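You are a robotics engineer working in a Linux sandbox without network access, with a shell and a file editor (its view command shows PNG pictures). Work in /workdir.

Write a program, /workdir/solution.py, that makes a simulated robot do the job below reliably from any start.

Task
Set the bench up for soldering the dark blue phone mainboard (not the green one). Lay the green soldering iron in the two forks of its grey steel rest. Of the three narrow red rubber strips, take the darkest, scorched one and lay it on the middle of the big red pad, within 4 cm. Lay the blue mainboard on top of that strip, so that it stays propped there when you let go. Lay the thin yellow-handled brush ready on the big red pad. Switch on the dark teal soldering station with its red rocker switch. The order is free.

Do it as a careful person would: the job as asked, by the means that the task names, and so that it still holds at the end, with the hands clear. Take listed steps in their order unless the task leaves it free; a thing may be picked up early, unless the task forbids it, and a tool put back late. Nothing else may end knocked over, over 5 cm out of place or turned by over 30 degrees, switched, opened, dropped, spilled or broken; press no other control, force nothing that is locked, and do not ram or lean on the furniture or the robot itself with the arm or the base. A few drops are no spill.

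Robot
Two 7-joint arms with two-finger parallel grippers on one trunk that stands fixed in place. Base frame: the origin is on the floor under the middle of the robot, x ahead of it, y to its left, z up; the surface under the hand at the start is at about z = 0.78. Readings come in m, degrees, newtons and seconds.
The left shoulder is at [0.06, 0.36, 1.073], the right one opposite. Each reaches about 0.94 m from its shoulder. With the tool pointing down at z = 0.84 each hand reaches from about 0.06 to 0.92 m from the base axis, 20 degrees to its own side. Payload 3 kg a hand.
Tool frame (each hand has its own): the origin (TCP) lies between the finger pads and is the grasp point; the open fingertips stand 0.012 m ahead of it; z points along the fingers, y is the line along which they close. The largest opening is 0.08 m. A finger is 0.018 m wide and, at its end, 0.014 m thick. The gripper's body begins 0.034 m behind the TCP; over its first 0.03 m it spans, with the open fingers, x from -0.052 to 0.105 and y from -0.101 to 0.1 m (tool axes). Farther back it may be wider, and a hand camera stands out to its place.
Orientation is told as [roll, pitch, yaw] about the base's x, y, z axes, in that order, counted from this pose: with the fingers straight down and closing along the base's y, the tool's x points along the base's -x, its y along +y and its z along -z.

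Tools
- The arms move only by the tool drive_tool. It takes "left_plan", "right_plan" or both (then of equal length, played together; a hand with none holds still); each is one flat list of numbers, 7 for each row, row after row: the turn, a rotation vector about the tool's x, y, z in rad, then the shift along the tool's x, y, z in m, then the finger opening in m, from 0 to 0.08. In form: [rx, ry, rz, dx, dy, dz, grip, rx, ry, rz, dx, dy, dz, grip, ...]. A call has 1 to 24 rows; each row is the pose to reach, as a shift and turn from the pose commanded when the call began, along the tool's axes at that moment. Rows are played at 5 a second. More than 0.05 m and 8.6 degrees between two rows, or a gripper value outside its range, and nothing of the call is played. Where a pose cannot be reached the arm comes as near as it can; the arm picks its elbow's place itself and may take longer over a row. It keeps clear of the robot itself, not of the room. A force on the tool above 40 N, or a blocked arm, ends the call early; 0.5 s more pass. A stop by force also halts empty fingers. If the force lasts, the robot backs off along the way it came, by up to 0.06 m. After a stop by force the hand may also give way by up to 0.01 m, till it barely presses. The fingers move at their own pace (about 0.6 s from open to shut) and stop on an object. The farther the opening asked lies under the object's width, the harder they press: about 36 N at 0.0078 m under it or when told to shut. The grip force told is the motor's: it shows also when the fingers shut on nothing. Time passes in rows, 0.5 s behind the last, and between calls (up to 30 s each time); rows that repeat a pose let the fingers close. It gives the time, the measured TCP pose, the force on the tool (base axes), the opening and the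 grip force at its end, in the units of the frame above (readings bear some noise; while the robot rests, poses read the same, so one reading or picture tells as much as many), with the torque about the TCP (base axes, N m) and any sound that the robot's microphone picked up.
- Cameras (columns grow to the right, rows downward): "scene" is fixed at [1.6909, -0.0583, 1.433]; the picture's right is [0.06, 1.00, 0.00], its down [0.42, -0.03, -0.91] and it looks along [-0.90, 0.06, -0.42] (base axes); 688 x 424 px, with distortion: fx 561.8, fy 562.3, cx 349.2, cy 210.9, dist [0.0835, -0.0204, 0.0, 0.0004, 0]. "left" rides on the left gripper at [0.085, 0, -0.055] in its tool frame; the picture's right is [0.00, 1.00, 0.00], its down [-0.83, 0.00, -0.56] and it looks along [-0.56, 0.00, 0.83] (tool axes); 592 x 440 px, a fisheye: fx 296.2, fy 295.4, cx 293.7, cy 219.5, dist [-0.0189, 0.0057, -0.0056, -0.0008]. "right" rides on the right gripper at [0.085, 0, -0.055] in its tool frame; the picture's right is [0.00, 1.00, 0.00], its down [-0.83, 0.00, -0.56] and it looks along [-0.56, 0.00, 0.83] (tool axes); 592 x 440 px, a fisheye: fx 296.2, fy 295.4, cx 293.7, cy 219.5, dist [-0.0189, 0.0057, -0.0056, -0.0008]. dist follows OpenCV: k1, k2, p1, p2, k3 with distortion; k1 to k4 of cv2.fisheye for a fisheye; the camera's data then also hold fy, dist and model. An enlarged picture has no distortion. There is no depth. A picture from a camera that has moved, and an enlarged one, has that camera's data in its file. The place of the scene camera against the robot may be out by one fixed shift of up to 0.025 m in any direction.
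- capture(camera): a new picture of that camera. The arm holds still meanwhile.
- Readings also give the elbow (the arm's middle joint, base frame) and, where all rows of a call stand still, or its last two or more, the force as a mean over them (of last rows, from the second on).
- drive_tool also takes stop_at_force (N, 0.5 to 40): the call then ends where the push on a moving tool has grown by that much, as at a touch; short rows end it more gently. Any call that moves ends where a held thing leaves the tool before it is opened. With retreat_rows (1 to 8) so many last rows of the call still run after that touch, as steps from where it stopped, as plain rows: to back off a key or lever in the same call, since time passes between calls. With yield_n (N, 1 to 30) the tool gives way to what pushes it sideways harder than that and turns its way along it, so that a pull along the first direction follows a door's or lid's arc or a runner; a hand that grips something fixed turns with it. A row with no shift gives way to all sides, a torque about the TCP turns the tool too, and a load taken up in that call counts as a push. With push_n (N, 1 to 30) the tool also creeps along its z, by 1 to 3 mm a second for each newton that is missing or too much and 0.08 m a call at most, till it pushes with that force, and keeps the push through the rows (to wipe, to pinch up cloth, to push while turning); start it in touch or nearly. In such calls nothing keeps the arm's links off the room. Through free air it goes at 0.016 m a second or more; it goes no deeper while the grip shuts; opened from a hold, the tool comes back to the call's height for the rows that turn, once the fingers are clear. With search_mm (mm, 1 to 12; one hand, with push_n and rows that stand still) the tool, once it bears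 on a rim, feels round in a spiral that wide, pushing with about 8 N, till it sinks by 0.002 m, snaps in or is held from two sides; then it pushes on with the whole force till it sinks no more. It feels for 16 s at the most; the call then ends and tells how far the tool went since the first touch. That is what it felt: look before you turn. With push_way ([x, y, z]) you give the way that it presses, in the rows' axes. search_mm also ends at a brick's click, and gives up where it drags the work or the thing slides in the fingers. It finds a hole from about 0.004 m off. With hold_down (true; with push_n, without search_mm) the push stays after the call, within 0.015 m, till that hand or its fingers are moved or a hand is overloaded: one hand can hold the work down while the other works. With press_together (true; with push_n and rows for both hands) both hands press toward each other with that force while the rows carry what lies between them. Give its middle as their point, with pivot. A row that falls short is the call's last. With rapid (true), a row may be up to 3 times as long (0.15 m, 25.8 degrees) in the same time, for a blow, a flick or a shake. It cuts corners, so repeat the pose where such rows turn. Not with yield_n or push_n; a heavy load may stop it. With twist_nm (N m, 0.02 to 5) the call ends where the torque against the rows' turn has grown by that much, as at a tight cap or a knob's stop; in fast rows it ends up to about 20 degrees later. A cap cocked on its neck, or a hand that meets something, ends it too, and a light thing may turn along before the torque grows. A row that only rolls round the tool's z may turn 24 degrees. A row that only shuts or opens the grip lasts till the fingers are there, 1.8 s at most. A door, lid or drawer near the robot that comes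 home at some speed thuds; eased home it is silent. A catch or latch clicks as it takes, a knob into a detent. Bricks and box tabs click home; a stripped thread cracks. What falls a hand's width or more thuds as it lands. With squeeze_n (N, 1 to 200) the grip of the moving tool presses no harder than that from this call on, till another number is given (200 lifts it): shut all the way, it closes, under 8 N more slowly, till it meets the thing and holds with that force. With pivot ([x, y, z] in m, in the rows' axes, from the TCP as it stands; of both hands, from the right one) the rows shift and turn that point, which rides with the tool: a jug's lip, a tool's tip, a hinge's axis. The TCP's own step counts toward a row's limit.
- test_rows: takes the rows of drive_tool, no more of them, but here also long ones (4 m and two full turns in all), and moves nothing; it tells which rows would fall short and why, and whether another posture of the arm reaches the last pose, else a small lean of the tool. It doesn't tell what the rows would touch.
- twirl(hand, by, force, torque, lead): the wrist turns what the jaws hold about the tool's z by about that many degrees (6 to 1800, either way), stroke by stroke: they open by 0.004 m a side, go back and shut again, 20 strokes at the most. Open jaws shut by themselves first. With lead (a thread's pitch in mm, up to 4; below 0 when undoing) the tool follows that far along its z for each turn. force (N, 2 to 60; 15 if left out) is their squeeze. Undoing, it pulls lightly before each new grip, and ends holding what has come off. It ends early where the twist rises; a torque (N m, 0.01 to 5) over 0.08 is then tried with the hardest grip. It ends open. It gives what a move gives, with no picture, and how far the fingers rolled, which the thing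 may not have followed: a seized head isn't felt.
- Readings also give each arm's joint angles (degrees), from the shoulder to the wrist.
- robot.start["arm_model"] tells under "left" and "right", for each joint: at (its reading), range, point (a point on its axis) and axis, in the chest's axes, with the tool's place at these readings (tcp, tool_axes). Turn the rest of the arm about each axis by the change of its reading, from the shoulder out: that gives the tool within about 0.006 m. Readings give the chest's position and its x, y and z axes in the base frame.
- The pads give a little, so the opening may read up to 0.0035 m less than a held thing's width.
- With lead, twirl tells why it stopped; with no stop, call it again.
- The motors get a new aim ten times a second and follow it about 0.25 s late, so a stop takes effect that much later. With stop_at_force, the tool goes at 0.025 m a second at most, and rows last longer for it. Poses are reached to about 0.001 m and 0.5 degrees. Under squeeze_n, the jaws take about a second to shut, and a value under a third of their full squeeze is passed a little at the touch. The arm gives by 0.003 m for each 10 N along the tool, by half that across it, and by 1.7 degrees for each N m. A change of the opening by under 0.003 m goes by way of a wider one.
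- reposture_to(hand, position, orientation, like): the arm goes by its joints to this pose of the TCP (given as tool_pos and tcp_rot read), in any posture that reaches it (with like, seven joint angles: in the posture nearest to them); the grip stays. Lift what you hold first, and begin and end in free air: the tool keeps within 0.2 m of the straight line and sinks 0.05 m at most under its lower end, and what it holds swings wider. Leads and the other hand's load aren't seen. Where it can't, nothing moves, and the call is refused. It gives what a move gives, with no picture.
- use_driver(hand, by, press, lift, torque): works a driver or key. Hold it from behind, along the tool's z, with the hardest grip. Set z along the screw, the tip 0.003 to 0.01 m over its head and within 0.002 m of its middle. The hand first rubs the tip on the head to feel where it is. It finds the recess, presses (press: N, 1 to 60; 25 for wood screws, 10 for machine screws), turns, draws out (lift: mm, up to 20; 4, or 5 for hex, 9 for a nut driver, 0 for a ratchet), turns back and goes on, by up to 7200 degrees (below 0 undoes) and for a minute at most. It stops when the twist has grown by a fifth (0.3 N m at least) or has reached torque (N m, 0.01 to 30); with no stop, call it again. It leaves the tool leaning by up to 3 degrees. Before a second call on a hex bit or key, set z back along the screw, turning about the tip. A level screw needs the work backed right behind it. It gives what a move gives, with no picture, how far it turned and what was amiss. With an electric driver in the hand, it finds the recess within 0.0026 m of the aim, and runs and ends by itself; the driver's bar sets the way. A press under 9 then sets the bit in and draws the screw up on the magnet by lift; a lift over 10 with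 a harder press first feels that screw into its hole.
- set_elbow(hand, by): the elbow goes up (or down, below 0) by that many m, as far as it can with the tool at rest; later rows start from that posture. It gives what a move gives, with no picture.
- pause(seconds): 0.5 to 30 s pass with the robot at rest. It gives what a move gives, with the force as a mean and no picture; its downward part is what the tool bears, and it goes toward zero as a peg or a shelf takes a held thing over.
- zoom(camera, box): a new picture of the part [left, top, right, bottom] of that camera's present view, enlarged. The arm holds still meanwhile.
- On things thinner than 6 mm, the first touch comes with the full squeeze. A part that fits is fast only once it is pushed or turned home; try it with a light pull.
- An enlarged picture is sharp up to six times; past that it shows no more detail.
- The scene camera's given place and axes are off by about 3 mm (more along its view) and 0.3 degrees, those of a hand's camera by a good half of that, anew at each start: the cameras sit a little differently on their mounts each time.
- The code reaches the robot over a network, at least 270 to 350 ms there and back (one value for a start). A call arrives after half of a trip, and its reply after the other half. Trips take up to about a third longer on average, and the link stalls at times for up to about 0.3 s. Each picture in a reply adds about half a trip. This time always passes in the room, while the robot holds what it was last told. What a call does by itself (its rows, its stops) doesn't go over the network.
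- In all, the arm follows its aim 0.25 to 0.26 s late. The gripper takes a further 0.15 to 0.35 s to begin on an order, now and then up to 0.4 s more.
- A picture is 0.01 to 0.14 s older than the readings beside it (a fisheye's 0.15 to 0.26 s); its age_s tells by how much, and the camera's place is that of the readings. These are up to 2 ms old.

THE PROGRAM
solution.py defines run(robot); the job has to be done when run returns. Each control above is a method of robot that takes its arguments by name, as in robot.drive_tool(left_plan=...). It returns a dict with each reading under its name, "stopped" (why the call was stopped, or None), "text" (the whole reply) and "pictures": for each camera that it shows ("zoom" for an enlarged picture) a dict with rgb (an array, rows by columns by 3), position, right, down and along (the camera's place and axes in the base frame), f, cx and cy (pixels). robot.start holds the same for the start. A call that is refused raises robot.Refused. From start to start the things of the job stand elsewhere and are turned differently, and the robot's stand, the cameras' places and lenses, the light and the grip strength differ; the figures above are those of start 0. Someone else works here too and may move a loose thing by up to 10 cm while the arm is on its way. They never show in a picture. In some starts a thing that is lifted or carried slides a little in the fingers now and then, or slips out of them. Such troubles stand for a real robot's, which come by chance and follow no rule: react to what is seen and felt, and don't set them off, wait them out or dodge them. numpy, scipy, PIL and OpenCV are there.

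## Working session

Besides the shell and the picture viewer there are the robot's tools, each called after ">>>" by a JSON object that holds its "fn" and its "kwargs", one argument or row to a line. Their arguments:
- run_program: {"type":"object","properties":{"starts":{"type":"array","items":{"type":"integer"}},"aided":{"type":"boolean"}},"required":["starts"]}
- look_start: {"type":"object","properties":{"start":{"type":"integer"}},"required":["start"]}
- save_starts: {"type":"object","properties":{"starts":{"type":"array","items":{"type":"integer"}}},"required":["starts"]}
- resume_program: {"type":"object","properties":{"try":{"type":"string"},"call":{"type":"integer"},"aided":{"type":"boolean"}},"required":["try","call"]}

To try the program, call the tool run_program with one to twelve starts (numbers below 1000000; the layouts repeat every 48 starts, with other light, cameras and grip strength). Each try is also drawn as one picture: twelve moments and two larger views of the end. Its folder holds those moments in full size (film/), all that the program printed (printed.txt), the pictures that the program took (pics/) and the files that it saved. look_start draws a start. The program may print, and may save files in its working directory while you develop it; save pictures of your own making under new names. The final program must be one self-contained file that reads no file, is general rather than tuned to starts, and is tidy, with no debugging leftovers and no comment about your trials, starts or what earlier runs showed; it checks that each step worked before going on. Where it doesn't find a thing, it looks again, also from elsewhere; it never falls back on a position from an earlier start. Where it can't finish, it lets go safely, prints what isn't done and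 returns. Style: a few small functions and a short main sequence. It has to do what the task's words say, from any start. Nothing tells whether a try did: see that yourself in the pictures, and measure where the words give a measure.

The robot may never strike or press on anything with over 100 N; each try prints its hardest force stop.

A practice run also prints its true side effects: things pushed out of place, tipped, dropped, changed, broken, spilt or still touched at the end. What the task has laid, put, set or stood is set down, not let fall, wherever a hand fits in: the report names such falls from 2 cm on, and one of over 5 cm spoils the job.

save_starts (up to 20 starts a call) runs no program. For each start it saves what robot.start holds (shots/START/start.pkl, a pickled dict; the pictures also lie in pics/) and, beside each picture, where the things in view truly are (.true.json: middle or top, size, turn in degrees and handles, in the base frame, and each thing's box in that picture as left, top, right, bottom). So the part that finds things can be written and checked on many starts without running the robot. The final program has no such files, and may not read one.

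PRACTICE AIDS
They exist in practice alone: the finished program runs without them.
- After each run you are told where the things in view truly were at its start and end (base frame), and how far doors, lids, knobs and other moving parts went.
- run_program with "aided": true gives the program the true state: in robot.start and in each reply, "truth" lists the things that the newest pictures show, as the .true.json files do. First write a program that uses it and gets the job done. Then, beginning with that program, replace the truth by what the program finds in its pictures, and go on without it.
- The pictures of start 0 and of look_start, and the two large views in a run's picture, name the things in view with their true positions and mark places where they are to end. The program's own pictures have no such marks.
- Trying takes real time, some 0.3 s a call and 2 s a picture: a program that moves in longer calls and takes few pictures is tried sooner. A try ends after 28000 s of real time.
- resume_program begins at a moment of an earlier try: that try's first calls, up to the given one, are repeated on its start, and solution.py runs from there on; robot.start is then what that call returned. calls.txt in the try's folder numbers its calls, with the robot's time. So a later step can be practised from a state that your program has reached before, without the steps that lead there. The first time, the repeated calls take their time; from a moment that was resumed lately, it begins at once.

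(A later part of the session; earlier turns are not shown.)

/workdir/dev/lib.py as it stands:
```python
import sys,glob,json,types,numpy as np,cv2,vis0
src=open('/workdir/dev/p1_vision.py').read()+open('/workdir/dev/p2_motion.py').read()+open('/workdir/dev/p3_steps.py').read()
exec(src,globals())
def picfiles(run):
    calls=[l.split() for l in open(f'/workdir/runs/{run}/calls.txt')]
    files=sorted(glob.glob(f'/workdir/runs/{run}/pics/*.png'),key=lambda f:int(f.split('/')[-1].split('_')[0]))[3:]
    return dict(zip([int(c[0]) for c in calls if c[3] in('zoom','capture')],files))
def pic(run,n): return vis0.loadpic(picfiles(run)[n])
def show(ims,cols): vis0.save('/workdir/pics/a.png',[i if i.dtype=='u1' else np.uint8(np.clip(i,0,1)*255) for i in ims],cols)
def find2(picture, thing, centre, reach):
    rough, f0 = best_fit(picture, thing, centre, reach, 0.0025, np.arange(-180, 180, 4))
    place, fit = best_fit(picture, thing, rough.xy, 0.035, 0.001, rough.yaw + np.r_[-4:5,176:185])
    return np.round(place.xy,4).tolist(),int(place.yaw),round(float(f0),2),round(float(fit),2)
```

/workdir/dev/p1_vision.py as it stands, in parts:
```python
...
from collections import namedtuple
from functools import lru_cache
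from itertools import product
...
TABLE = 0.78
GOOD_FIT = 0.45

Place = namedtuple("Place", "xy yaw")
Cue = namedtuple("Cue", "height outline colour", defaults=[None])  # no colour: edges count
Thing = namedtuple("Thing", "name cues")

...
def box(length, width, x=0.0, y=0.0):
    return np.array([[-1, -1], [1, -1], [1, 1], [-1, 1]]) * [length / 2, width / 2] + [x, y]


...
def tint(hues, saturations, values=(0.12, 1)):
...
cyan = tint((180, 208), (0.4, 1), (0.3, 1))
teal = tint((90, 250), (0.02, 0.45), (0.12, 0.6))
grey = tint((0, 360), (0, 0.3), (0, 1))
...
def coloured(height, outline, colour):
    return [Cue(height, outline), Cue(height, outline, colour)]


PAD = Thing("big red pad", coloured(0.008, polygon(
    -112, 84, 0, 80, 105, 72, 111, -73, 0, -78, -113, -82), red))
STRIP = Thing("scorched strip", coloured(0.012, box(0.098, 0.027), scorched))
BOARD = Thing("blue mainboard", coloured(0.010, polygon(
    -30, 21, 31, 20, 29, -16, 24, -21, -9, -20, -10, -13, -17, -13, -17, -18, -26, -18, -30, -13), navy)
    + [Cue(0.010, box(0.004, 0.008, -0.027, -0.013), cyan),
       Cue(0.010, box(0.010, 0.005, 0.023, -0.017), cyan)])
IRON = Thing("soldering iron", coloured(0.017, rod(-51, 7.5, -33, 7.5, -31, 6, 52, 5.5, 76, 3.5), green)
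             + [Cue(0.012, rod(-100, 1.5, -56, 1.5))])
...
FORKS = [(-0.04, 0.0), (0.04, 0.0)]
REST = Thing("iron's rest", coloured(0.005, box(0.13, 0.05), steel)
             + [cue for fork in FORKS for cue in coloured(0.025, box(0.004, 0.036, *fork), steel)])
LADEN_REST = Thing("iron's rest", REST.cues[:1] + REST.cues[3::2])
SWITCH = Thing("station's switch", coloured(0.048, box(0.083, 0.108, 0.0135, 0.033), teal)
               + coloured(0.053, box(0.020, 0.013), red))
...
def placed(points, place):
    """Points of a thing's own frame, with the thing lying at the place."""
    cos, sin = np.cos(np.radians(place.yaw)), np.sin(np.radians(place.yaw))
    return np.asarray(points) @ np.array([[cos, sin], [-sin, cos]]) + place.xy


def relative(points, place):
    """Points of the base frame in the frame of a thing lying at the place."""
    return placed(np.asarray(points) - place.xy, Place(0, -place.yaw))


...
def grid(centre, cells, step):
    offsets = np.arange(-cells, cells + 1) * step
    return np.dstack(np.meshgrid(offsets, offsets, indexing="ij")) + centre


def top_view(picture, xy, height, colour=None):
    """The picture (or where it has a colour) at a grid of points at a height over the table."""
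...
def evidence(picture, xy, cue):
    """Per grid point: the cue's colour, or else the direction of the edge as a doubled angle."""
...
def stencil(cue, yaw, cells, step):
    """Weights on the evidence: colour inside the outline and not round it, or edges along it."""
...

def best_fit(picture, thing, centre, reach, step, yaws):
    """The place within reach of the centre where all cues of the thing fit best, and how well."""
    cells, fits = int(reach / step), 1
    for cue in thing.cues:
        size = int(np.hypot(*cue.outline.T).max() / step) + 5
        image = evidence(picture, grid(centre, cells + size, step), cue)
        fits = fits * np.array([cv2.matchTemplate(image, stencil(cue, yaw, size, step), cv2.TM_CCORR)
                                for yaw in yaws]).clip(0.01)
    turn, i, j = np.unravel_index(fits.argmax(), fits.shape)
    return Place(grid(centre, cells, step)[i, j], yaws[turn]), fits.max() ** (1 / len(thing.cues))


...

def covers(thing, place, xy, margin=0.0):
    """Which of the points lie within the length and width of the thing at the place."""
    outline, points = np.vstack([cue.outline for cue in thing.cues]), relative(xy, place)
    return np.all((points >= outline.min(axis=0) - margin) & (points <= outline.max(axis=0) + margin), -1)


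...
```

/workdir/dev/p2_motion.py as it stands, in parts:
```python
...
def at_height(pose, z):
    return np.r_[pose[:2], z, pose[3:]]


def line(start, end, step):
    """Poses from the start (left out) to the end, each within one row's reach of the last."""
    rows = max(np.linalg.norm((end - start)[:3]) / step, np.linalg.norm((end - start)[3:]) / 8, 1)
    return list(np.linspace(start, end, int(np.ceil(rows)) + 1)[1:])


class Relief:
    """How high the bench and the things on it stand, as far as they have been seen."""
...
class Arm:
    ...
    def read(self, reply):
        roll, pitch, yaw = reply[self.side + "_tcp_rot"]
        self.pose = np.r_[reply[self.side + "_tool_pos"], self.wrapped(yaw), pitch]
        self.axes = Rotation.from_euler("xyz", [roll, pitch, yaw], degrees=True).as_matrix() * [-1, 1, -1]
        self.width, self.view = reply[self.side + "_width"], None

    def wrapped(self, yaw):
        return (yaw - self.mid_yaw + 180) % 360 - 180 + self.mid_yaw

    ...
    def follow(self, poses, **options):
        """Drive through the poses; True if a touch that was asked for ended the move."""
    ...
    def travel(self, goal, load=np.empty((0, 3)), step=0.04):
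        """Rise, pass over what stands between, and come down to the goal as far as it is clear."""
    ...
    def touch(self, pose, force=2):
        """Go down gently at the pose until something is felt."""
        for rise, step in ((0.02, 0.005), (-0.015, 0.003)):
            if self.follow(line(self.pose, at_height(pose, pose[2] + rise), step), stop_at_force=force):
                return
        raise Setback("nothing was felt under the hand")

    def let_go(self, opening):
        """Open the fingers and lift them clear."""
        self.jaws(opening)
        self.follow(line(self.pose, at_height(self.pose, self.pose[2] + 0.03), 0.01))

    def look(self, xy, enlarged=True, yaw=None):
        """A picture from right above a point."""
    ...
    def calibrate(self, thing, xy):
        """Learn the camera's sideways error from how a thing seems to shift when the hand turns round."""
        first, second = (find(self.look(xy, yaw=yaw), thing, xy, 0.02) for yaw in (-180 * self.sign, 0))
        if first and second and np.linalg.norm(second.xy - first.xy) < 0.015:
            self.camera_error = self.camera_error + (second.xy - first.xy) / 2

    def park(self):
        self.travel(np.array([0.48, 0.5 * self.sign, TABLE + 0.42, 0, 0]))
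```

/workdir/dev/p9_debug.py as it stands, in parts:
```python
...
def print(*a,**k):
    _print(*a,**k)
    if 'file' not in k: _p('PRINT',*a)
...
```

```bash
cd /workdir/dev && python - <<'EOF'
s=open('p1_vision.py').read()
s=s.replace('''Thing = namedtuple("Thing", "name cues")''','''Thing = namedtuple("Thing", "name cues cover", defaults=[None])  # the cover may lie on it''')
s=s.replace('''teal = tint(''','''blue = tint((195, 240), (0.35, 1))
teal = tint(''')
a=s.index('STRIP = Thing('); b=s.index('BOARD = Thing(')
s=s[:a]+s[b:]
s=s.replace('''       Cue(0.010, box(0.010, 0.005, 0.023, -0.017), cyan)])
''','''       Cue(0.010, box(0.010, 0.005, 0.023, -0.017), cyan),
       Cue(0.010, box(0.007, 0.005, -0.020, -0.0055), blue)])
STRIP = Thing("scorched strip", coloured(0.012, box(0.098, 0.027), scorched), BOARD)
''')
s=s.replace('''box(0.004, 0.036, *fork), steel)])
LADEN_REST = Thing("iron's rest", REST.cues[:1] + REST.cues[3::2])
''','''box(0.004, 0.036, *fork), steel)], IRON)
''')
a=s.index('def best_fit('); b=s.index('def covers(')
s=s[:a]+'''def cue_fits(picture, cue, centre, cells, step, yaws, hidden):
    """How well the cue fits at each yaw and grid point, judged by the part of it that is not hidden."""
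    size = int(np.hypot(*cue.outline.T).max() / step) + 5
    xy = grid(centre, cells + size, step)
    image = np.atleast_3d(evidence(picture, xy, cue))
    stencils = [np.atleast_3d(stencil(cue, yaw, size, step)) for yaw in yaws]
    seen = np.ones(xy.shape[:2], np.float32) if hidden is None else np.float32(~hidden(xy))
    fits = np.array([cv2.matchTemplate(image * seen[..., None], weights, cv2.TM_CCORR) for weights in stencils])
    if hidden is not None:
        parts = (np.linalg.norm(weights, axis=2) for weights in stencils)
        fits /= np.clip([cv2.matchTemplate(seen, part / part.sum(), cv2.TM_CCORR) for part in parts], 0.4, 1)
    return fits.clip(0.01)


def best_fit(picture, thing, centre, reach, step, yaws, hidden):
    """The place within reach of the centre where all cues of the thing fit best, and how well."""
    cells, fits = int(reach / step), 1
    for cue in thing.cues:
        fits = fits * cue_fits(picture, cue, centre, cells, step, yaws, hidden)
    turn, i, j = np.unravel_index(fits.argmax(), fits.shape)
    return Place(grid(centre, cells, step)[i, j], yaws[turn]), fits.max() ** (1 / len(thing.cues))


def find(picture, thing, centre, reach, good=0.55):
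    """Where the picture shows the thing within reach of the centre, or None."""
    cover = thing.cover and find(picture, thing.cover, centre, reach)
    hidden = partial(covers, thing.cover, cover, margin=0.002) if cover else None
    rough, _ = best_fit(picture, thing, centre, reach, 0.0025, np.arange(-180, 180, 4), hidden)
    place, fit = best_fit(picture, thing, rough.xy, 0.035, 0.001, rough.yaw + np.r_[-4:5, 176:185], hidden)
    return place if fit > good else None


'''+s[b:]
s=s.replace("from functools import lru_cache","from functools import lru_cache, partial").replace("GOOD_FIT = 0.45\n","")
open('p1_vision.py','w').write(s)
s=open('lib.py').read()
a=s.index('def find2')
s=s[:a]+'''def find2(picture, thing, centre, reach):
    cover = thing.cover and find(picture, thing.cover, centre, reach)
    hidden = partial(covers, thing.cover, cover, margin=0.002) if cover else None
    rough, f0 = best_fit(picture, thing, centre, reach, 0.0025, np.arange(-180, 180, 4),hidden)
    place, fit = best_fit(picture, thing, rough.xy, 0.035, 0.001, rough.yaw + np.r_[-4:5,176:185],hidden)
    return np.round(place.xy,4).tolist(),int(place.yaw),round(float(f0),2),round(float(fit),2),bool(cover)
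'''
open('lib.py','w').write(s)
EOF
cat > t10.py <<'EOF'
from lib import *
import time
for run,ns in(('011_start0',(5,25,37,41,89,102,104,110,124,168)),('011_start3',(5,25,37,39,43,64,114))):
    for n in ns:
        p=pic(run,n); c=p['position'][:2]; r=0.28 if p.get('model') else 0.12
        t0=time.time()
        print(run,n,p.get('model'),np.round(c,2),*[ '\n     '+t.name+str(find2(p,t,c,r)) for t in(BOARD,STRIP,REST)],'%.1f'%(time.time()-t0))
EOF
python t10.py
```

```text
011_start0 5 fisheye [0.4  0.03] 
     blue mainboard([0.3526, 0.0989], 21, 0.58, 0.68, False) 
     scorched strip([0.4101, 0.1414], -2, 0.73, 0.74, True) 
     iron's rest([0.3481, -0.2036], -91, 0.61, 0.64, True) 10.2
011_start0 25 None [ 0.35 -0.2 ] 
     blue mainboard([0.4543, -0.1307], -148, 0.46, 0.42, False) 
     scorched strip([0.4348, -0.0852], -95, 0.24, 0.26, False) 
     iron's rest([0.3493, -0.2042], -90, 0.57, 0.74, True) 4.2
011_start0 37 None [ 0.35 -0.2 ] 
     blue mainboard([0.3729, -0.1401], -177, 0.45, 0.52, False) 
     scorched strip([0.3569, -0.1071], 0, 0.38, 0.39, False) 
     iron's rest([0.2649, -0.1876], 176, 0.41, 0.39, True) 4.3
011_start0 41 None [0.41 0.14] 
     blue mainboard([0.3501, 0.0974], 21, 0.59, 0.7, False) 
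     scorched strip([0.4081, 0.1414], -2, 0.79, 0.84, True) 
     iron's rest([0.4476, 0.2464], -32, 0.34, 0.36, False) 3.7
011_start0 89 None [0.37 0.02] 
     blue mainboard([0.3322, -0.0506], -2, 0.63, 0.7, False) 
     scorched strip([0.3652, 0.0514], -161, 0.86, 0.8, True) 
     iron's rest([0.2467, 0.0154], 87, 0.25, 0.22, False) 4.1
011_start0 102 None [0.36 0.05] 
     blue mainboard([0.3578, 0.0488], 21, 0.64, 0.69, False) 
     scorched strip([0.3653, 0.0513], -161, 0.6, 0.62, True) 
     iron's rest([0.2503, 0.0283], -81, 0.31, 0.22, False) 4.0
011_start0 104 fisheye [ 0.4 -0. ] 
     blue mainboard([0.3567, 0.049], 20, 0.62, 0.71, False) 
     scorched strip([0.3657, 0.0495], -161, 0.53, 0.6, True) 
     iron's rest([0.4882, 0.2185], 179, 0.48, 0.44, True) 13.3
011_start0 110 fisheye [ 0.62 -0.05] 
     blue mainboard([0.4755, -0.0047], 92, 0.5, 0.51, False) 
     scorched strip([0.4215, 0.1728], -4, 0.62, 0.59, False) 
     iron's rest([0.7585, -0.2207], -1, 0.51, 0.51, False) 11.6
011_start0 124 None [0.37 0.02] 
     blue mainboard([0.3522, 0.0487], 19, 0.64, 0.72, False) 
     scorched strip([0.3597, 0.0502], -161, 0.58, 0.62, True) 
     iron's rest([0.4872, 0.1167], -99, 0.27, 0.27, False) 4.3
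011_start0 168 None [ 0.34 -0.2 ] 
     blue mainboard([0.376, -0.1376], -178, 0.46, 0.52, False) 
     scorched strip([0.361, -0.1046], -180, 0.35, 0.34, False) 
     iron's rest([0.2425, -0.1381], -97, 0.43, 0.31, True) 4.3
011_start3 5 fisheye [0.4  0.02] 
     blue mainboard([0.3972, 0.1965], 91, 0.6, 0.66, False) 
     scorched strip([0.4117, 0.243], -2, 0.76, 0.76, True) 
     iron's rest([0.3502, -0.106], 269, 0.64, 0.67, True) 9.6
011_start3 25 None [ 0.35 -0.11] 
     blue mainboard([0.4525, -0.0412], -164, 0.46, 0.48, False) 
     scorched strip([0.373, -0.0067], 0, 0.23, 0.23, False) 
     iron's rest([0.35, -0.1067], -90, 0.6, 0.78, True) 4.1
011_start3 37 None [ 0.35 -0.1 ] 
     blue mainboard([0.3727, -0.0408], -175, 0.47, 0.52, False) 
     scorched strip([0.3562, -0.0073], 0, 0.38, 0.41, False) 
     iron's rest([0.2632, -0.1183], -176, 0.41, 0.34, True) 4.0
011_start3 39 None [0.37 0.12] 
     blue mainboard([0.395, 0.1969], 91, 0.63, 0.72, False) 
     scorched strip([0.4085, 0.2414], 180, 0.7, 0.77, True) 
     iron's rest([0.245, 0.0674], 96, 0.33, 0.26, False) 3.2
011_start3 43 None [ 0.34 -0.04] 
     blue mainboard([0.3725, -0.039], -178, 0.47, 0.51, False) 
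     scorched strip([0.357, -0.006], 0, 0.4, 0.44, False) 
     iron's rest([0.2625, -0.0745], 4, 0.35, 0.26, True) 3.9
011_start3 64 None [0.37 0.12] 
     blue mainboard([0.3947, 0.1955], 91, 0.62, 0.69, False) 
     scorched strip([0.3402, 0.1265], -94, 0.95, 0.86, True) 
     iron's rest([0.2462, 0.066], 96, 0.32, 0.26, False) 3.2
011_start3 114 None [ 0.34 -0.04] 
     blue mainboard([0.3786, -0.0394], -178, 0.46, 0.51, False) 
     scorched strip([0.4216, 0.0131], -84, 0.33, 0.32, False) 
     iron's rest([0.3416, -0.1094], 97, 0.44, 0.45, True) 3.7
```

```bash
cd /workdir/dev && cat > t10.py <<'EOF'
from lib import *
def cf(p,thing,pl,hidden=None,r=4):
    pl,f=best_fit(p,thing,pl.xy,r/1000,0.001,pl.yaw+np.arange(-2,3),hidden)
    return '%.2f'%f,['%.2f'%cue_fits(p,q,pl.xy,0,0.001,[pl.yaw],hidden).item() for q in thing.cues]
ims=[]
for run,n,c in(('011_start0',25,(.347,-.205)),('011_start0',37,(.347,-.205)),('011_start0',168,(.347,-.205)),('011_start3',37,(.347,-.105))):
    p=pic(run,n); iron=find(p,IRON,np.array(c),0.12); h=partial(covers,IRON,iron,margin=0.002)
    print(run,n,cf(p,REST,Place(np.array(c),-90),h),cf(p,REST,Place(np.array(c),-90)))
    xy=grid(np.array(c),150,0.0006); ims+=[top_view(p,xy,0.005)[0],np.dstack([top_view(p,xy,0.005,steel)[0]*.5+.5]*3)]
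for run,n,c,y in(('011_start0',37,(0.3729, -0.1401),-177),('011_start0',110,(0.4755, -0.0047),92),('011_start3',25,(0.4525, -0.0412),-164)):
    p=pic(run,n); print(cf(p,BOARD,Place(np.array(c),y)))
for run,n,c,y in(('011_start0',102,(0.3653, 0.0513),-161),('011_start0',104,(0.3653, 0.0513),-161),('011_start0',110,(0.4215, 0.1728),-4),('011_start3',43,(0.357, -0.006),0)):
    p=pic(run,n); b=find(p,BOARD,np.array(c),0.12,0.6); print(cf(p,STRIP,Place(np.array(c),y),b and partial(covers,BOARD,b,margin=0.002)))
    xy=grid(np.array(c),150,0.0006); ims+=[top_view(p,xy,0.012)[0],np.dstack([top_view(p,xy,0.012,scorched)[0]*.5+.5]*3)]
show(ims,4)
EOF
python t10.py
```

```text
011_start0 25 ('0.75', ['0.86', '0.82', '0.67', '0.76', '0.68', '0.76']) ('0.75', ['0.86', '0.82', '0.67', '0.76', '0.68', '0.76'])
011_start0 37 ('0.50', ['0.78', '0.52', '0.48', '0.69', '0.22', '0.55']) ('0.22', ['0.69', '0.43', '0.24', '0.45', '0.01', '0.40'])
011_start0 168 ('0.50', ['0.78', '0.49', '0.51', '0.65', '0.23', '0.54']) ('0.23', ['0.69', '0.49', '0.23', '0.42', '0.01', '0.43'])
011_start3 37 ('0.47', ['0.78', '0.52', '0.42', '0.57', '0.19', '0.55']) ('0.19', ['0.67', '0.45', '0.12', '0.32', '0.01', '0.37'])
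('0.52', ['0.28', '0.45', '0.65', '0.78', '0.59'])
('0.51', ['0.24', '0.56', '0.66', '0.62', '0.60'])
('0.48', ['0.23', '0.47', '0.60', '0.62', '0.64'])
('0.62', ['0.63', '0.60'])
('0.59', ['0.54', '0.65'])
('0.59', ['0.87', '0.41'])
('0.44', ['0.61', '0.32'])
```

View /workdir/pics/a.png

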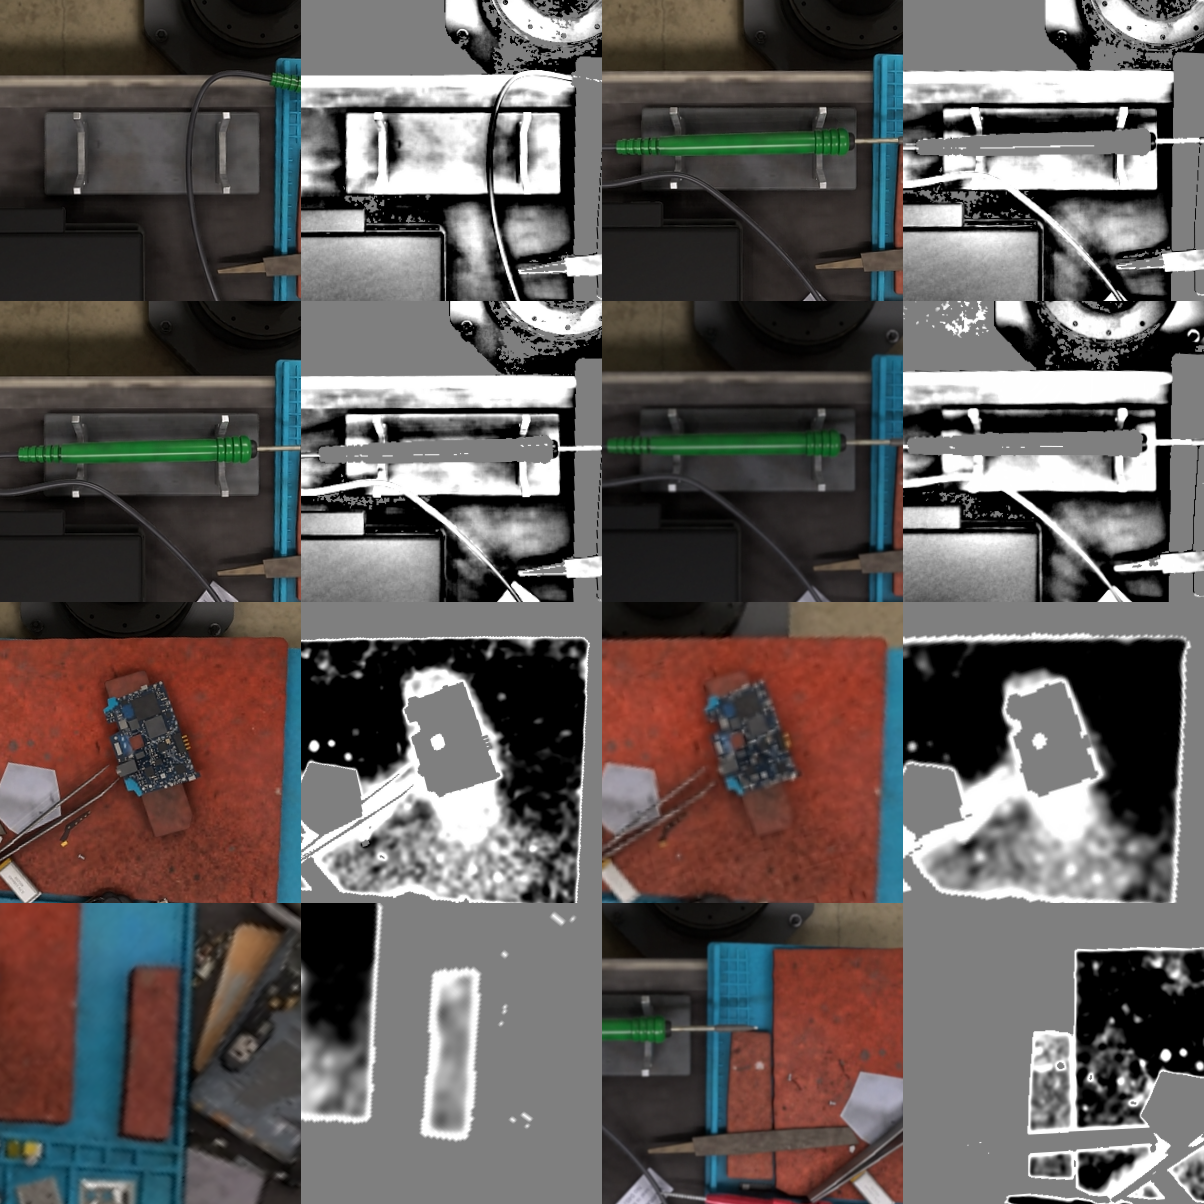

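```bash
cd /workdir/dev && python - <<'EOF'
s=open('p1_vision.py').read()
s=s.replace('''             + [cue for fork in FORKS for cue in coloured(0.025, box(0.004, 0.036, *fork), steel)], IRON)''','''             + [Cue(0.025, box(0.004, 0.036, *fork), steel) for fork in FORKS], IRON)''')
open('p1_vision.py','w').write(s)
EOF
cat p1_vision.py p2_motion.py > ../solution.py; cat >> ../solution.py <<'EOF'
def run(robot):
    rel=Relief(); a=Arm(robot,'left',rel); Arm(robot,'right',rel).park()
    last={}
    class S:
        def __getattr__(s,n):
            def c(**k):
                r=getattr(robot,n)(**k)
                if 'left_elbow' in r:
                    e=np.array(r['left_elbow'])-a.shoulder; d=np.array(r['left_tool_pos'])[:2]-a.shoulder[:2]; d/=np.linalg.norm(d)
                    print(n,r['time'],r['left_tool_pos'],r['left_tcp_rot'],'swing %.3f up %.3f'%(d[0]*e[1]-d[1]*e[0],e[2]),r['left_joint angles'],r['left_force'],r['left_width'],(r['stopped'] or '')[20:70],[v for q,v in r.items() if 'reach' in q])
                return r
            return c
    a.robot=S(); rel.heights[:]=0.80
    def t(f,*x,**k):
        try: f(*x,**k)
        except Setback as e: print('SETBACK',e)
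    t(a.travel,np.array([0.83,0.5,1.0,-180,20]))
    t(a.travel,np.array([0.862,0.498,0.96,-186,12]))
    t(a.travel,np.array([0.55,0.33,0.96,-130,12]))
    a.read(a.robot.set_elbow(hand='left',by=0.3))
    t(a.travel,np.array([0.31,0.19,0.9,-91,12]))
    a.read(a.robot.set_elbow(hand='left',by=0.3))
    t(a.travel,np.array([0.31,0.19,0.84,-91,12]))
    t(a.travel,np.array([0.27,0.2,0.9,-91,0]))
    for lift in (0,0,0.0004,0.0004):
        a.opening=0.055
        P=np.array([0.346,0.098,0.8,-159,0])
        t(a.travel,at_height(P,0.83)); t(a.touch,P)
        a.opening=0
        t(a.follow,[at_height(a.pose,a.pose[2]+lift)]*6,squeeze_n=15)
        t(a.let_go,0.055)
EOF
```

```text
(no output)
```

>>> {"fn": "run_program", "kwargs": {
  "starts": [0],
  "aided": true
}}

```text
start 0: the program ran to its end; ended at 82 s after 34 calls; force stops 0; side effects: none; picture: runs/012_start0/film.png
truly, at the start (base frame, m): soldering iron middle [0.321, -0.047, 0.795], turned -101.0 degrees; iron rest top [0.347, -0.205, 0.804], turned -90.0 degrees; scorched rubber block middle [0.409, 0.145, 0.787], turned 0.0 degrees; red soldering pad middle [0.372, 0.02, 0.785], turned -92.0 degrees; blue phone mainboard middle [0.351, 0.098, 0.79], turned 22.0 degrees; yellow flux brush middle [0.859, 0.248, 0.784], turned 112.0 degrees; soldering station switch middle [0.606, -0.168, 0.83], turned to -12.0 degrees (shut -12.0, open 12.0); flux jar lid middle [0.6, 0.14, 0.801], turned -90.0 degrees; fan rotor middle [0.585, -0.43, 0.847], turned to -0.0 degrees (shut 0.0, open 360.0); flux jar middle [0.6, 0.14, 0.791], turned -90.0 degrees; board brush middle [0.591, 0.289, 0.786], turned -82.0 degrees; tan supply lead middle [0.415, 0.328, 0.845]; broken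 display piece middle [0.498, 0.225, 0.781], turned 0.0 degrees; camera bracket middle [0.506, 0.151, 0.784], turned -92.0 degrees; solder mask jar lid middle [0.71, 0.185, 0.805], turned -90.0 degrees; black jack adapter middle [0.492, 0.264, 0.783], turned -98.0 degrees
truly, at the end (base frame, m): soldering iron middle [0.32, -0.061, 0.794], turned -91.0 degrees; iron rest top [0.347, -0.205, 0.804], turned -90.0 degrees; scorched rubber block middle [0.409, 0.145, 0.787], turned 0.0 degrees; red soldering pad middle [0.372, 0.02, 0.785], turned -92.0 degrees; blue phone mainboard middle [0.35, 0.099, 0.79], turned 19.0 degrees; yellow flux brush middle [0.859, 0.248, 0.784], turned 112.0 degrees; soldering station switch middle [0.606, -0.168, 0.83], turned to -12.0 degrees (shut -12.0, open 12.0); silicone work mat middle [0.414, 0.034, 0.784], turned -92.0 degrees; long rubber block middle [0.417, 0.175, 0.787], turned 0.0 degrees; key flex strip middle [0.408, 0.003, 0.788], turned -42.0 degrees; earpiece speaker middle [0.457, 0.056, 0.789], turned -66.0 degrees; charging board middle [0.353, 0.214, 0.781], turned -28.0 degrees; white earbud middle [0.47, 0.069, 0.791], turned -102.0 degrees; taped sensor middle [0.475, 0.092, 0.785], turned -94.0 degrees; earbud cell middle [0.475, 0.104, 0.785], turned -101.0 degrees; tin heat shield middle [0.392, -0.027, 0.788], turned -90.0 degrees
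truly, parts that move: soldering station switch turns from -12 (shut) to 12 (open) degrees: -12 at the start, -12 to -12 on the way, -12 at the end; fan rotor turns from 0 (shut) to 360 (open) degrees: -0 at the start, -0 to -0 on the way, -0 at the end; charger switch turns from -12 (shut) to 12 (open) degrees: -12 at the start, -12 to -12 on the way, -12 at the end; heating plate dial turns from 0 (shut) to 240 (open) degrees: 0 at the start, 0 to 0 on the way, 0 at the end
 []
drive_tool 52.4 [0.3457, 0.0992, 0.8013] [0.0, -0.1, -158.7] swing -0.231 up 0.212 [-53.6, -43.2, 110.2, 150.3, 76.5, 41.5, -167.7] [0.8, 0.1, 2.8] 0.0385  []
drive_tool 54.1 [0.3456, 0.0992, 0.8008] [0.0, -0.1, -158.7] swing -0.231 up 0.212 [-53.6, -43.2, 110.3, 150.3, 76.6, 41.5, -167.8] [0.5, 0.7, -0.5] 0.0554  []
drive_tool 55.9 [0.3452, 0.0986, 0.8295] [0.0, -0.1, -158.8] swing -0.221 up 0.226 [-47.7, -41.1, 102.7, 151.9, 70.6, 43.1, -164.1] [0.0, -0.4, 0.2] 0.0554  []
drive_tool 57.8 [0.3455, 0.0977, 0.8309] [0.0, -0.1, -159.2] swing -0.221 up 0.229 [-47.4, -41.1, 102.3, 151.9, 70.2, 43.2, -164.3] [-0.8, -0.8, -0.1] 0.0554  []
drive_tool 59.3 [0.3473, 0.0982, 0.8196] [-0.1, -0.2, -158.7] swing -0.223 up 0.222 [-50.5, -41.6, 105.7, 151.1, 72.2, 42.3, -165.2] [-0.2, -0.8, 1.4] 0.0554  []
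drive_tool 62.1 [0.3459, 0.0975, 0.8002] [0.0, 0.1, -159.1] swing -0.223 up 0.214 [-54.1, -42.6, 111.0, 150.1, 76.1, 40.6, -167.7] [-1.1, -1.5, 2.7] 0.0554 ft hand): the force on the tool changed by as much []
drive_tool 65.4 [0.346, 0.0988, 0.8004] [0.1, 0.1, -159.1] swing -0.225 up 0.211 [-54.2, -42.5, 110.9, 150.3, 76.2, 40.5, -167.9] [0.5, -0.2, 0.0] 0.0408  []
drive_tool 67.3 [0.346, 0.0988, 0.8004] [0.1, 0.1, -159.1] swing -0.225 up 0.211 [-54.2, -42.5, 110.9, 150.3, 76.2, 40.5, -167.9] [0.0, 0.1, 0.7] 0.0557  []
drive_tool 69.0 [0.3448, 0.0987, 0.8291] [0.1, 0.1, -159.1] swing -0.217 up 0.227 [-47.8, -40.3, 102.9, 152.2, 70.1, 42.0, -164.1] [0.9, -0.1, 0.0] 0.0557  []
drive_tool 70.8 [0.347, 0.0972, 0.8311] [-0.4, 0.3, -159.1] swing -0.221 up 0.228 [-47.9, -40.7, 102.7, 151.6, 69.1, 42.5, -163.3] [-0.4, 0.9, 0.2] 0.0557  []
drive_tool 72.4 [0.3462, 0.0973, 0.8193] [0.0, 0.1, -159.1] swing -0.218 up 0.227 [-50.5, -40.7, 106.0, 151.3, 71.8, 41.1, -165.1] [-0.3, -0.1, 0.3] 0.0557  []
drive_tool 74.9 [0.3459, 0.0973, 0.8002] [0.0, -0.1, -159.1] swing -0.221 up 0.217 [-54.7, -41.8, 111.3, 150.1, 75.4, 39.9, -167.5] [0.7, -0.4, 1.2] 0.0557 ft hand): the force on the tool changed by as much []
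drive_tool 78.2 [0.3453, 0.0975, 0.8016] [0.0, -0.1, -159.0] swing -0.223 up 0.218 [-54.3, -41.6, 110.9, 150.3, 75.2, 40.0, -167.2] [0.8, 0.2, 1.3] 0.0382  []
drive_tool 80.0 [0.3455, 0.0976, 0.8008] [0.0, -0.1, -159.0] swing -0.220 up 0.217 [-54.5, -41.6, 111.2, 150.3, 75.4, 39.9, -167.3] [-0.2, 0.1, 0.1] 0.0549  []
drive_tool 81.7 [0.3455, 0.099, 0.8302] [0.0, -0.1, -159.0] swing -0.211 up 0.235 [-48.1, -39.3, 102.9, 152.2, 69.2, 41.5, -163.7] [-0.4, -0.2, -0.3] 0.0549  []
```

```bash
cd /workdir && head -22 runs/012_start0/printed.txt | cut -c1-260; python - <<'EOF'
import pickle
s=pickle.load(open('/workdir/shots/0/start.pkl','rb'))
for j in s['arm_model']['left']['joints'] if 'joints' in s['arm_model']['left'] else s['arm_model']['left'].items(): print(j)
EOF
```

```text
drive_tool 7.8 [0.7851, 0.4488, 1.0893] [-0.1, 16.6, -148.7] swing 0.006 up 0.254 [-10.6, 24.2, 6.1, 87.1, -12.1, 54.4, -148.2] [-0.1, -0.1, 0.0] 0.0803  []
drive_tool 10.5 [0.8293, 0.5001, 1.0018] [0.1, 20.2, -180.0] swing 0.030 up 0.205 [-21.8, 36.9, 14.0, 82.7, -6.3, 41.5, -187.9] [0.2, -0.2, 0.6] 0.0803  []
drive_tool 12.9 [0.8615, 0.4982, 0.9583] [0.1, 11.8, 174.1] swing 0.028 up 0.129 [-18.5, 52.3, 13.9, 59.6, -8.8, 57.9, -193.0] [-0.1, 0.2, 0.5] 0.0803  []
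drive_tool 16.4 [0.5513, 0.3282, 0.9594] [0.0, 11.8, -130.0] swing -0.003 up 0.317 [-2.1, -2.4, 7.4, 141.6, -16.5, 35.1, -111.6] [0.1, 0.6, -0.3] 0.0803  []
set_elbow 17.7 [0.5514, 0.3282, 0.9594] [0.0, 11.8, -130.0] swing -0.003 up 0.317 [-2.1, -2.4, 7.4, 141.5, -16.5, 35.1, -111.6] [0.4, 0.2, 0.5] 0.0803  ['row 1']
drive_tool 21.0 [0.309, 0.1939, 0.9022] [0.1, 12.1, -91.1] swing -0.058 up 0.318 [13.5, -23.7, 28.1, 169.0, 2.0, 39.5, -53.9] [0.8, 0.2, 0.3] 0.0803  []
set_elbow 22.5 [0.3093, 0.194, 0.9022] [0.1, 12.1, -91.1] swing -0.020 up 0.325 [26.3, -21.7, 12.6, 168.9, -8.0, 39.8, -46.9] [-0.4, 0.1, -0.4] 0.0803  ['row 1']
drive_tool 24.6 [0.3099, 0.1891, 0.8391] [0.1, 12.1, -91.1] swing -0.012 up 0.321 [20.7, -6.5, 15.9, 168.4, -18.7, 26.0, -37.2] [-0.2, 0.5, 0.8] 0.0803  []
drive_tool 29.4 [0.2721, 0.2002, 0.8984] [-0.1, 0.0, -91.0] swing -0.257 up 0.170 [-13.8, -62.5, 71.3, 173.7, 68.4, 64.7, -98.2] [-0.1, -0.2, -0.5] 0.0803  []
drive_tool 33.1 [0.3427, 0.0964, 0.8299] [0.1, 0.2, -158.7] swing -0.230 up 0.218 [-46.4, -43.0, 102.2, 152.0, 72.0, 44.3, -164.2] [0.4, 0.5, -0.2] 0.0549  []
drive_tool 34.6 [0.3466, 0.0975, 0.8196] [-0.2, -0.3, -159.1] swing -0.230 up 0.215 [-49.7, -43.2, 105.1, 150.9, 73.2, 44.0, -165.9] [-0.7, -0.5, -0.4] 0.0549  []
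drive_tool 37.1 [0.3458, 0.0971, 0.8003] [0.0, 0.2, -159.2] swing -0.234 up 0.205 [-53.2, -44.3, 110.3, 150.0, 77.2, 42.0, -168.1] [-2.0, 0.5, 5.0] 0.0549 ft hand): the force on the tool changed by as much []
drive_tool 40.4 [0.3458, 0.097, 0.8003] [0.0, 0.2, -159.2] swing -0.231 up 0.205 [-53.2, -44.3, 110.3, 150.0, 77.2, 42.1, -168.1] [0.0, -0.2, 0.3] 0.0406  []
drive_tool 42.3 [0.3458, 0.097, 0.8004] [0.0, 0.2, -159.2] swing -0.231 up 0.205 [-53.2, -44.3, 110.3, 150.0, 77.2, 42.1, -168.1] [-0.4, 0.7, 0.1] 0.056  []
drive_tool 44.0 [0.3458, 0.0982, 0.8301] [0.0, 0.1, -159.1] swing -0.226 up 0.221 [-47.3, -42.1, 102.3, 151.8, 71.1, 43.7, -164.6] [0.8, 0.3, -0.7] 0.056  []
drive_tool 46.1 [0.3468, 0.0971, 0.8302] [0.0, 0.2, -159.2] swing -0.226 up 0.221 [-47.5, -42.2, 102.5, 151.6, 71.0, 43.7, -164.5] [0.1, 0.3, -0.4] 0.056  []
drive_tool 47.6 [0.3469, 0.0982, 0.8198] [0.1, -0.2, -158.8] swing -0.225 up 0.220 [-50.0, -42.3, 105.3, 151.1, 73.0, 43.0, -165.7] [1.4, -1.5, 0.6] 0.056  []
drive_tool 50.3 [0.3456, 0.0991, 0.8004] [0.1, -0.2, -158.8] swing -0.227 up 0.211 [-53.8, -43.3, 110.5, 150.2, 76.8, 41.5, -168.0] [0.5, 0.1, 1.9] 0.056 ft hand): the force on the tool changed by as much []
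drive_tool 52.4 [0.3457, 0.0992, 0.8013] [0.0, -0.1, -158.7] swing -0.231 up 0.212 [-53.6, -43.2, 110.2, 150.3, 76.5, 41.5, -167.7] [0.8, 0.1, 2.8] 0.0385  []
drive_tool 54.1 [0.3456, 0.0992, 0.8008] [0.0, -0.1, -158.7] swing -0.231 up 0.212 [-53.6, -43.2, 110.3, 150.3, 76.6, 41.5, -167.8] [0.5, 0.7, -0.5] 0.0554  []
drive_tool 55.9 [0.3452, 0.0986, 0.8295] [0.0, -0.1, -158.8] swing -0.221 up 0.226 [-47.7, -41.1, 102.7, 151.9, 70.6, 43.1, -164.1] [0.0, -0.4, 0.2] 0.0554  []
drive_tool 57.8 [0.3455, 0.0977, 0.8309] [0.0, -0.1, -159.2] swing -0.221 up 0.229 [-47.4, -41.1, 102.3, 151.9, 70.2, 43.2, -164.3] [-0.8, -0.8, -0.1] 0.0554  []
('at', [12.49, -3.59, 4.92, 120.05, 0.34, 63.54, 17.25])
('range', [[-164.0, 164.0], [-99.0, 99.0], [-164.0, 164.0], [6.0, 174.0], [-164.0, 164.0], [-33.0, 179.0], [-209.0, 119.0]])
('point', [[0.06, 0.36, 0.0], [0.06, 0.36, 0.0], [0.0407, 0.3643, 0.3154], [0.1192, 0.3396, 0.3205], [0.4825, 0.2263, 0.2232], [0.4825, 0.2263, 0.2232], [0.5665, 0.2002, 0.1162]])
('axis', [[0.0, 0.0, -1.0], [0.2163, 0.9763, 0.0], [0.0612, -0.0135, -0.998], [0.2991, 0.9542, 0.0054], [-0.8549, 0.2655, 0.4457], [0.2966, 0.955, 0.0], [0.0001, 0.0, 1.0]])
('slides', [False, False, False, False, False, False, False])
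('tcp', [0.5665, 0.2002, 0.0162])
('tool_axes', [[-1.0, 0.0001, 0.0001], [0.0001, 1.0, 0.0], [-0.0001, 0.0, -1.0]])
```

```bash
cd /workdir && python - <<'EOF'
import pickle,json,glob
s=pickle.load(open('/workdir/shots/0/start.pkl','rb'))
print(s['arm_model']['right']['range'])
for k in range(20):
    t={}
    for f in glob.glob(f'shots/{k}/pics/*.true.json'):
        d=json.load(open(f)); d=d if isinstance(d,list) else d.get('things',d)
        for x in d: t[x['name']]=x
    print(k,t['red soldering pad'].get('centre'),t['blue phone mainboard'].get('centre'),t['blue phone mainboard']['yaw'],t.get('yellow flux brush',{}).get('centre'),t.get('yellow flux brush',{}).get('yaw'))
print(t['blue phone mainboard'])
EOF
grep -n "right" runs/011_start0/calls.txt | head -3
```

```text
[[-164.0, 164.0], [-99.0, 99.0], [-164.0, 164.0], [6.0, 174.0], [-164.0, 164.0], [-33.0, 179.0], [-209.0, 119.0]]
0 [0.372, 0.02, 0.785] [0.351, 0.098, 0.79] 22.0 [0.859, 0.248, 0.784] 112.0
1 [0.422, 0.02, 0.785] [0.412, 0.104, 0.79] -16.0 [0.904, 0.186, 0.784] 5.0
2 [0.372, 0.02, 0.785] [0.41, 0.094, 0.79] 2.0 [0.828, 0.335, 0.784] -119.0
3 [0.372, 0.12, 0.785] [0.396, 0.2, 0.79] 91.0 [0.835, 0.531, 0.784] -51.0
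4 [0.372, 0.02, 0.785] [0.376, 0.081, 0.79] -4.0 [0.645, 0.3, 0.784] -88.0
5 [0.422, 0.02, 0.785] [0.413, 0.099, 0.79] 153.0 [0.909, 0.301, 0.784] 129.0
6 [0.372, 0.02, 0.785] [0.369, 0.105, 0.79] -7.0 [0.772, 0.119, 0.784] 78.0
7 [0.372, 0.07, 0.785] [0.37, 0.144, 0.79] 44.0 [0.762, 0.201, 0.784] 91.0
8 [0.422, -0.03, 0.785] [0.432, 0.05, 0.79] 20.0 [0.695, 0.25, 0.784] -88.0
9 [0.372, 0.02, 0.785] [0.402, 0.091, 0.79] 31.0 [0.838, 0.425, 0.784] -74.0
10 [0.422, -0.03, 0.785] [0.424, 0.045, 0.79] -107.0 [0.696, 0.166, 0.784] -87.0
11 [0.322, 0.02, 0.785] [0.375, 0.092, 0.79] -178.0 [0.69, 0.472, 0.784] -1.0
12 [0.422, 0.02, 0.785] [0.462, 0.089, 0.79] 166.0 [0.695, 0.3, 0.784] -88.0
13 [0.422, 0.02, 0.785] [0.433, 0.103, 0.792] -126.0 [0.852, 0.319, 0.784] 88.0
14 [0.422, 0.02, 0.785] [0.393, 0.102, 0.79] 57.0 [0.691, 0.262, 0.784] 90.0
15 [0.372, 0.02, 0.785] [0.422, 0.085, 0.79] 167.0 [0.637, 0.266, 0.784] -98.0
16 [0.372, 0.02, 0.785] [0.33, 0.096, 0.79] 39.0 [0.85, 0.281, 0.784] 104.0
17 [0.372, 0.07, 0.785] [0.399, 0.111, 0.79] 175.0 [0.757, 0.199, 0.784] 83.0
18 [0.372, -0.03, 0.785] [0.332, 0.048, 0.79] 101.0 [0.645, 0.25, 0.784] -88.0
19 [0.422, -0.03, 0.785] [0.391, 0.049, 0.79] -133.0 [0.695, 0.25, 0.784] -88.0
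{'name': 'blue phone mainboard', 'centre': [0.391, 0.049, 0.79], 'size': [0.063, 0.045, 0.004], 'yaw': -133.0, 'tilt': 0, 'foot_top_z': [0.788, 0.792], 'box': [174, -32, 246, 29]}
```

View /workdir/runs/012_start0/film.png

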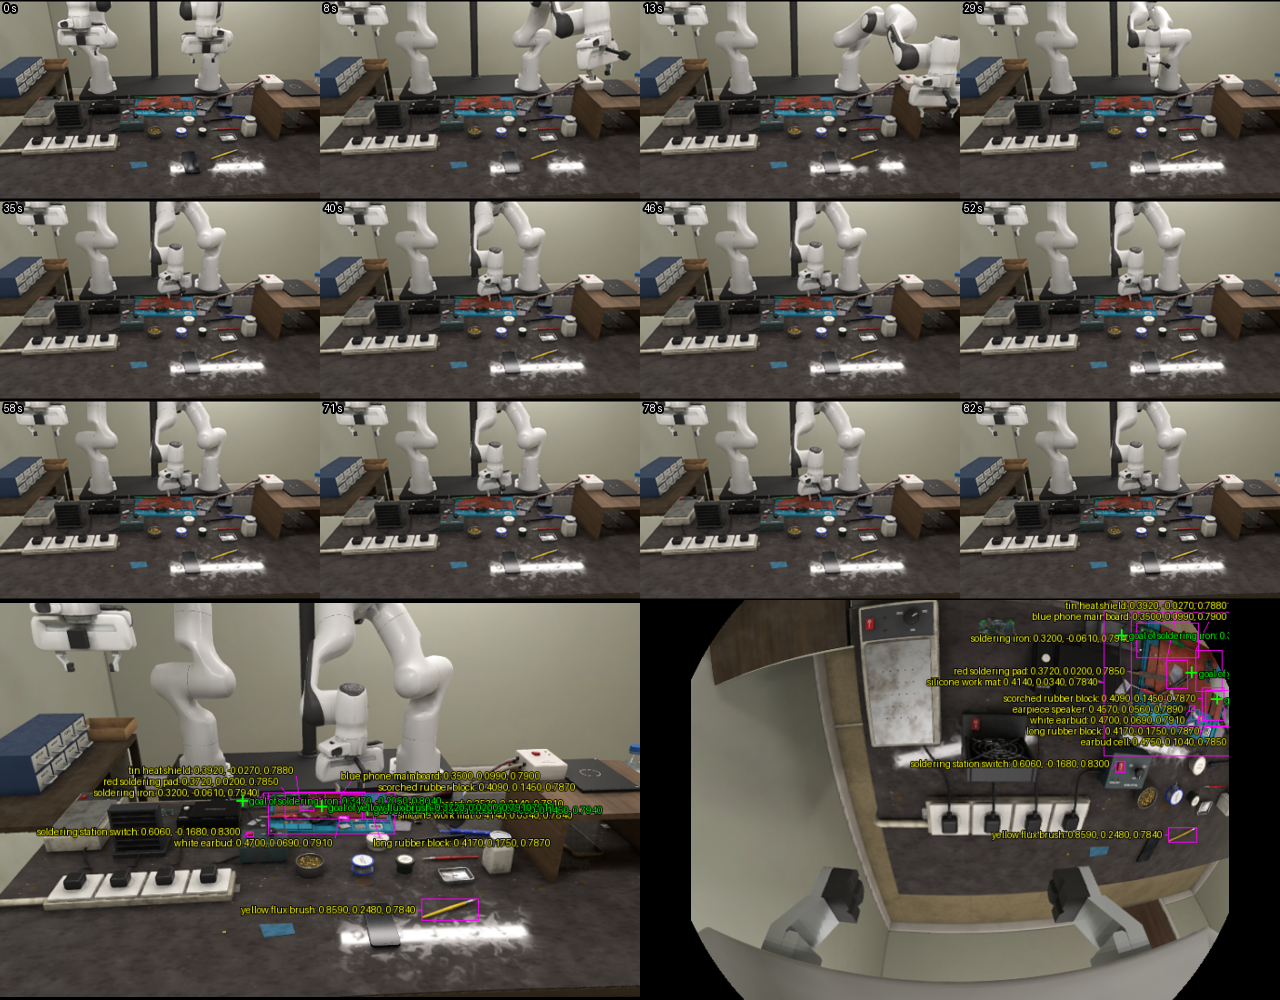

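```bash
cd /workdir/dev
cat p1_vision.py p2_motion.py > ../solution.py; cat >> ../solution.py <<'EOF'
def run(robot):
    rel=Relief(); a=Arm(robot,'left',rel); Arm(robot,'right',rel).park(); rel.heights[:]=0.80
    xy=np.array([0.35,0.1]); a.calibrate(PAD,np.array([0.372,0.02]))
    home=None
    for k,(spot,turn) in enumerate([((s,0),0) for s in(0.008,0.012,0.004,0,-0.004)]*2+[((0,0.004),90),((0,0.010),90)]):
        pre=0.0015 if 5<=k<10 else 0
        b=find(a.look(xy),BOARD,xy,0.05); home=home or b
        P=np.r_[placed(spot,b),0.8,a.wrapped(b.yaw+turn),0]; G=np.r_[placed(spot,home),0.8,a.wrapped(home.yaw+turn),0]
        g=0.057 if not turn else 0.072; a.opening=g
        try:
            a.travel(at_height(P,0.83)); a.touch(P); z0=a.pose[2]; off=relative(a.pose[:2],Place(P[:2],P[3]))
            a.opening=0
            a.follow([at_height(a.pose,a.pose[2]-pre)]*6,squeeze_n=15); w,z=a.width,a.pose[2]
            a.follow(line(a.pose,at_height(G,0.815),0.005)); w2=a.width
            a.touch(G)
            print(spot,turn,'pre',pre,'z0',z0,'off',np.round(off*1000,1),'w',w,'z',z,'lifted w',w2,'down z',a.pose[2])
        except Setback as e: print(spot,turn,pre,'SETBACK',str(e)[:80])
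        a.let_go(g)
EOF
```

```text
(no output)
```

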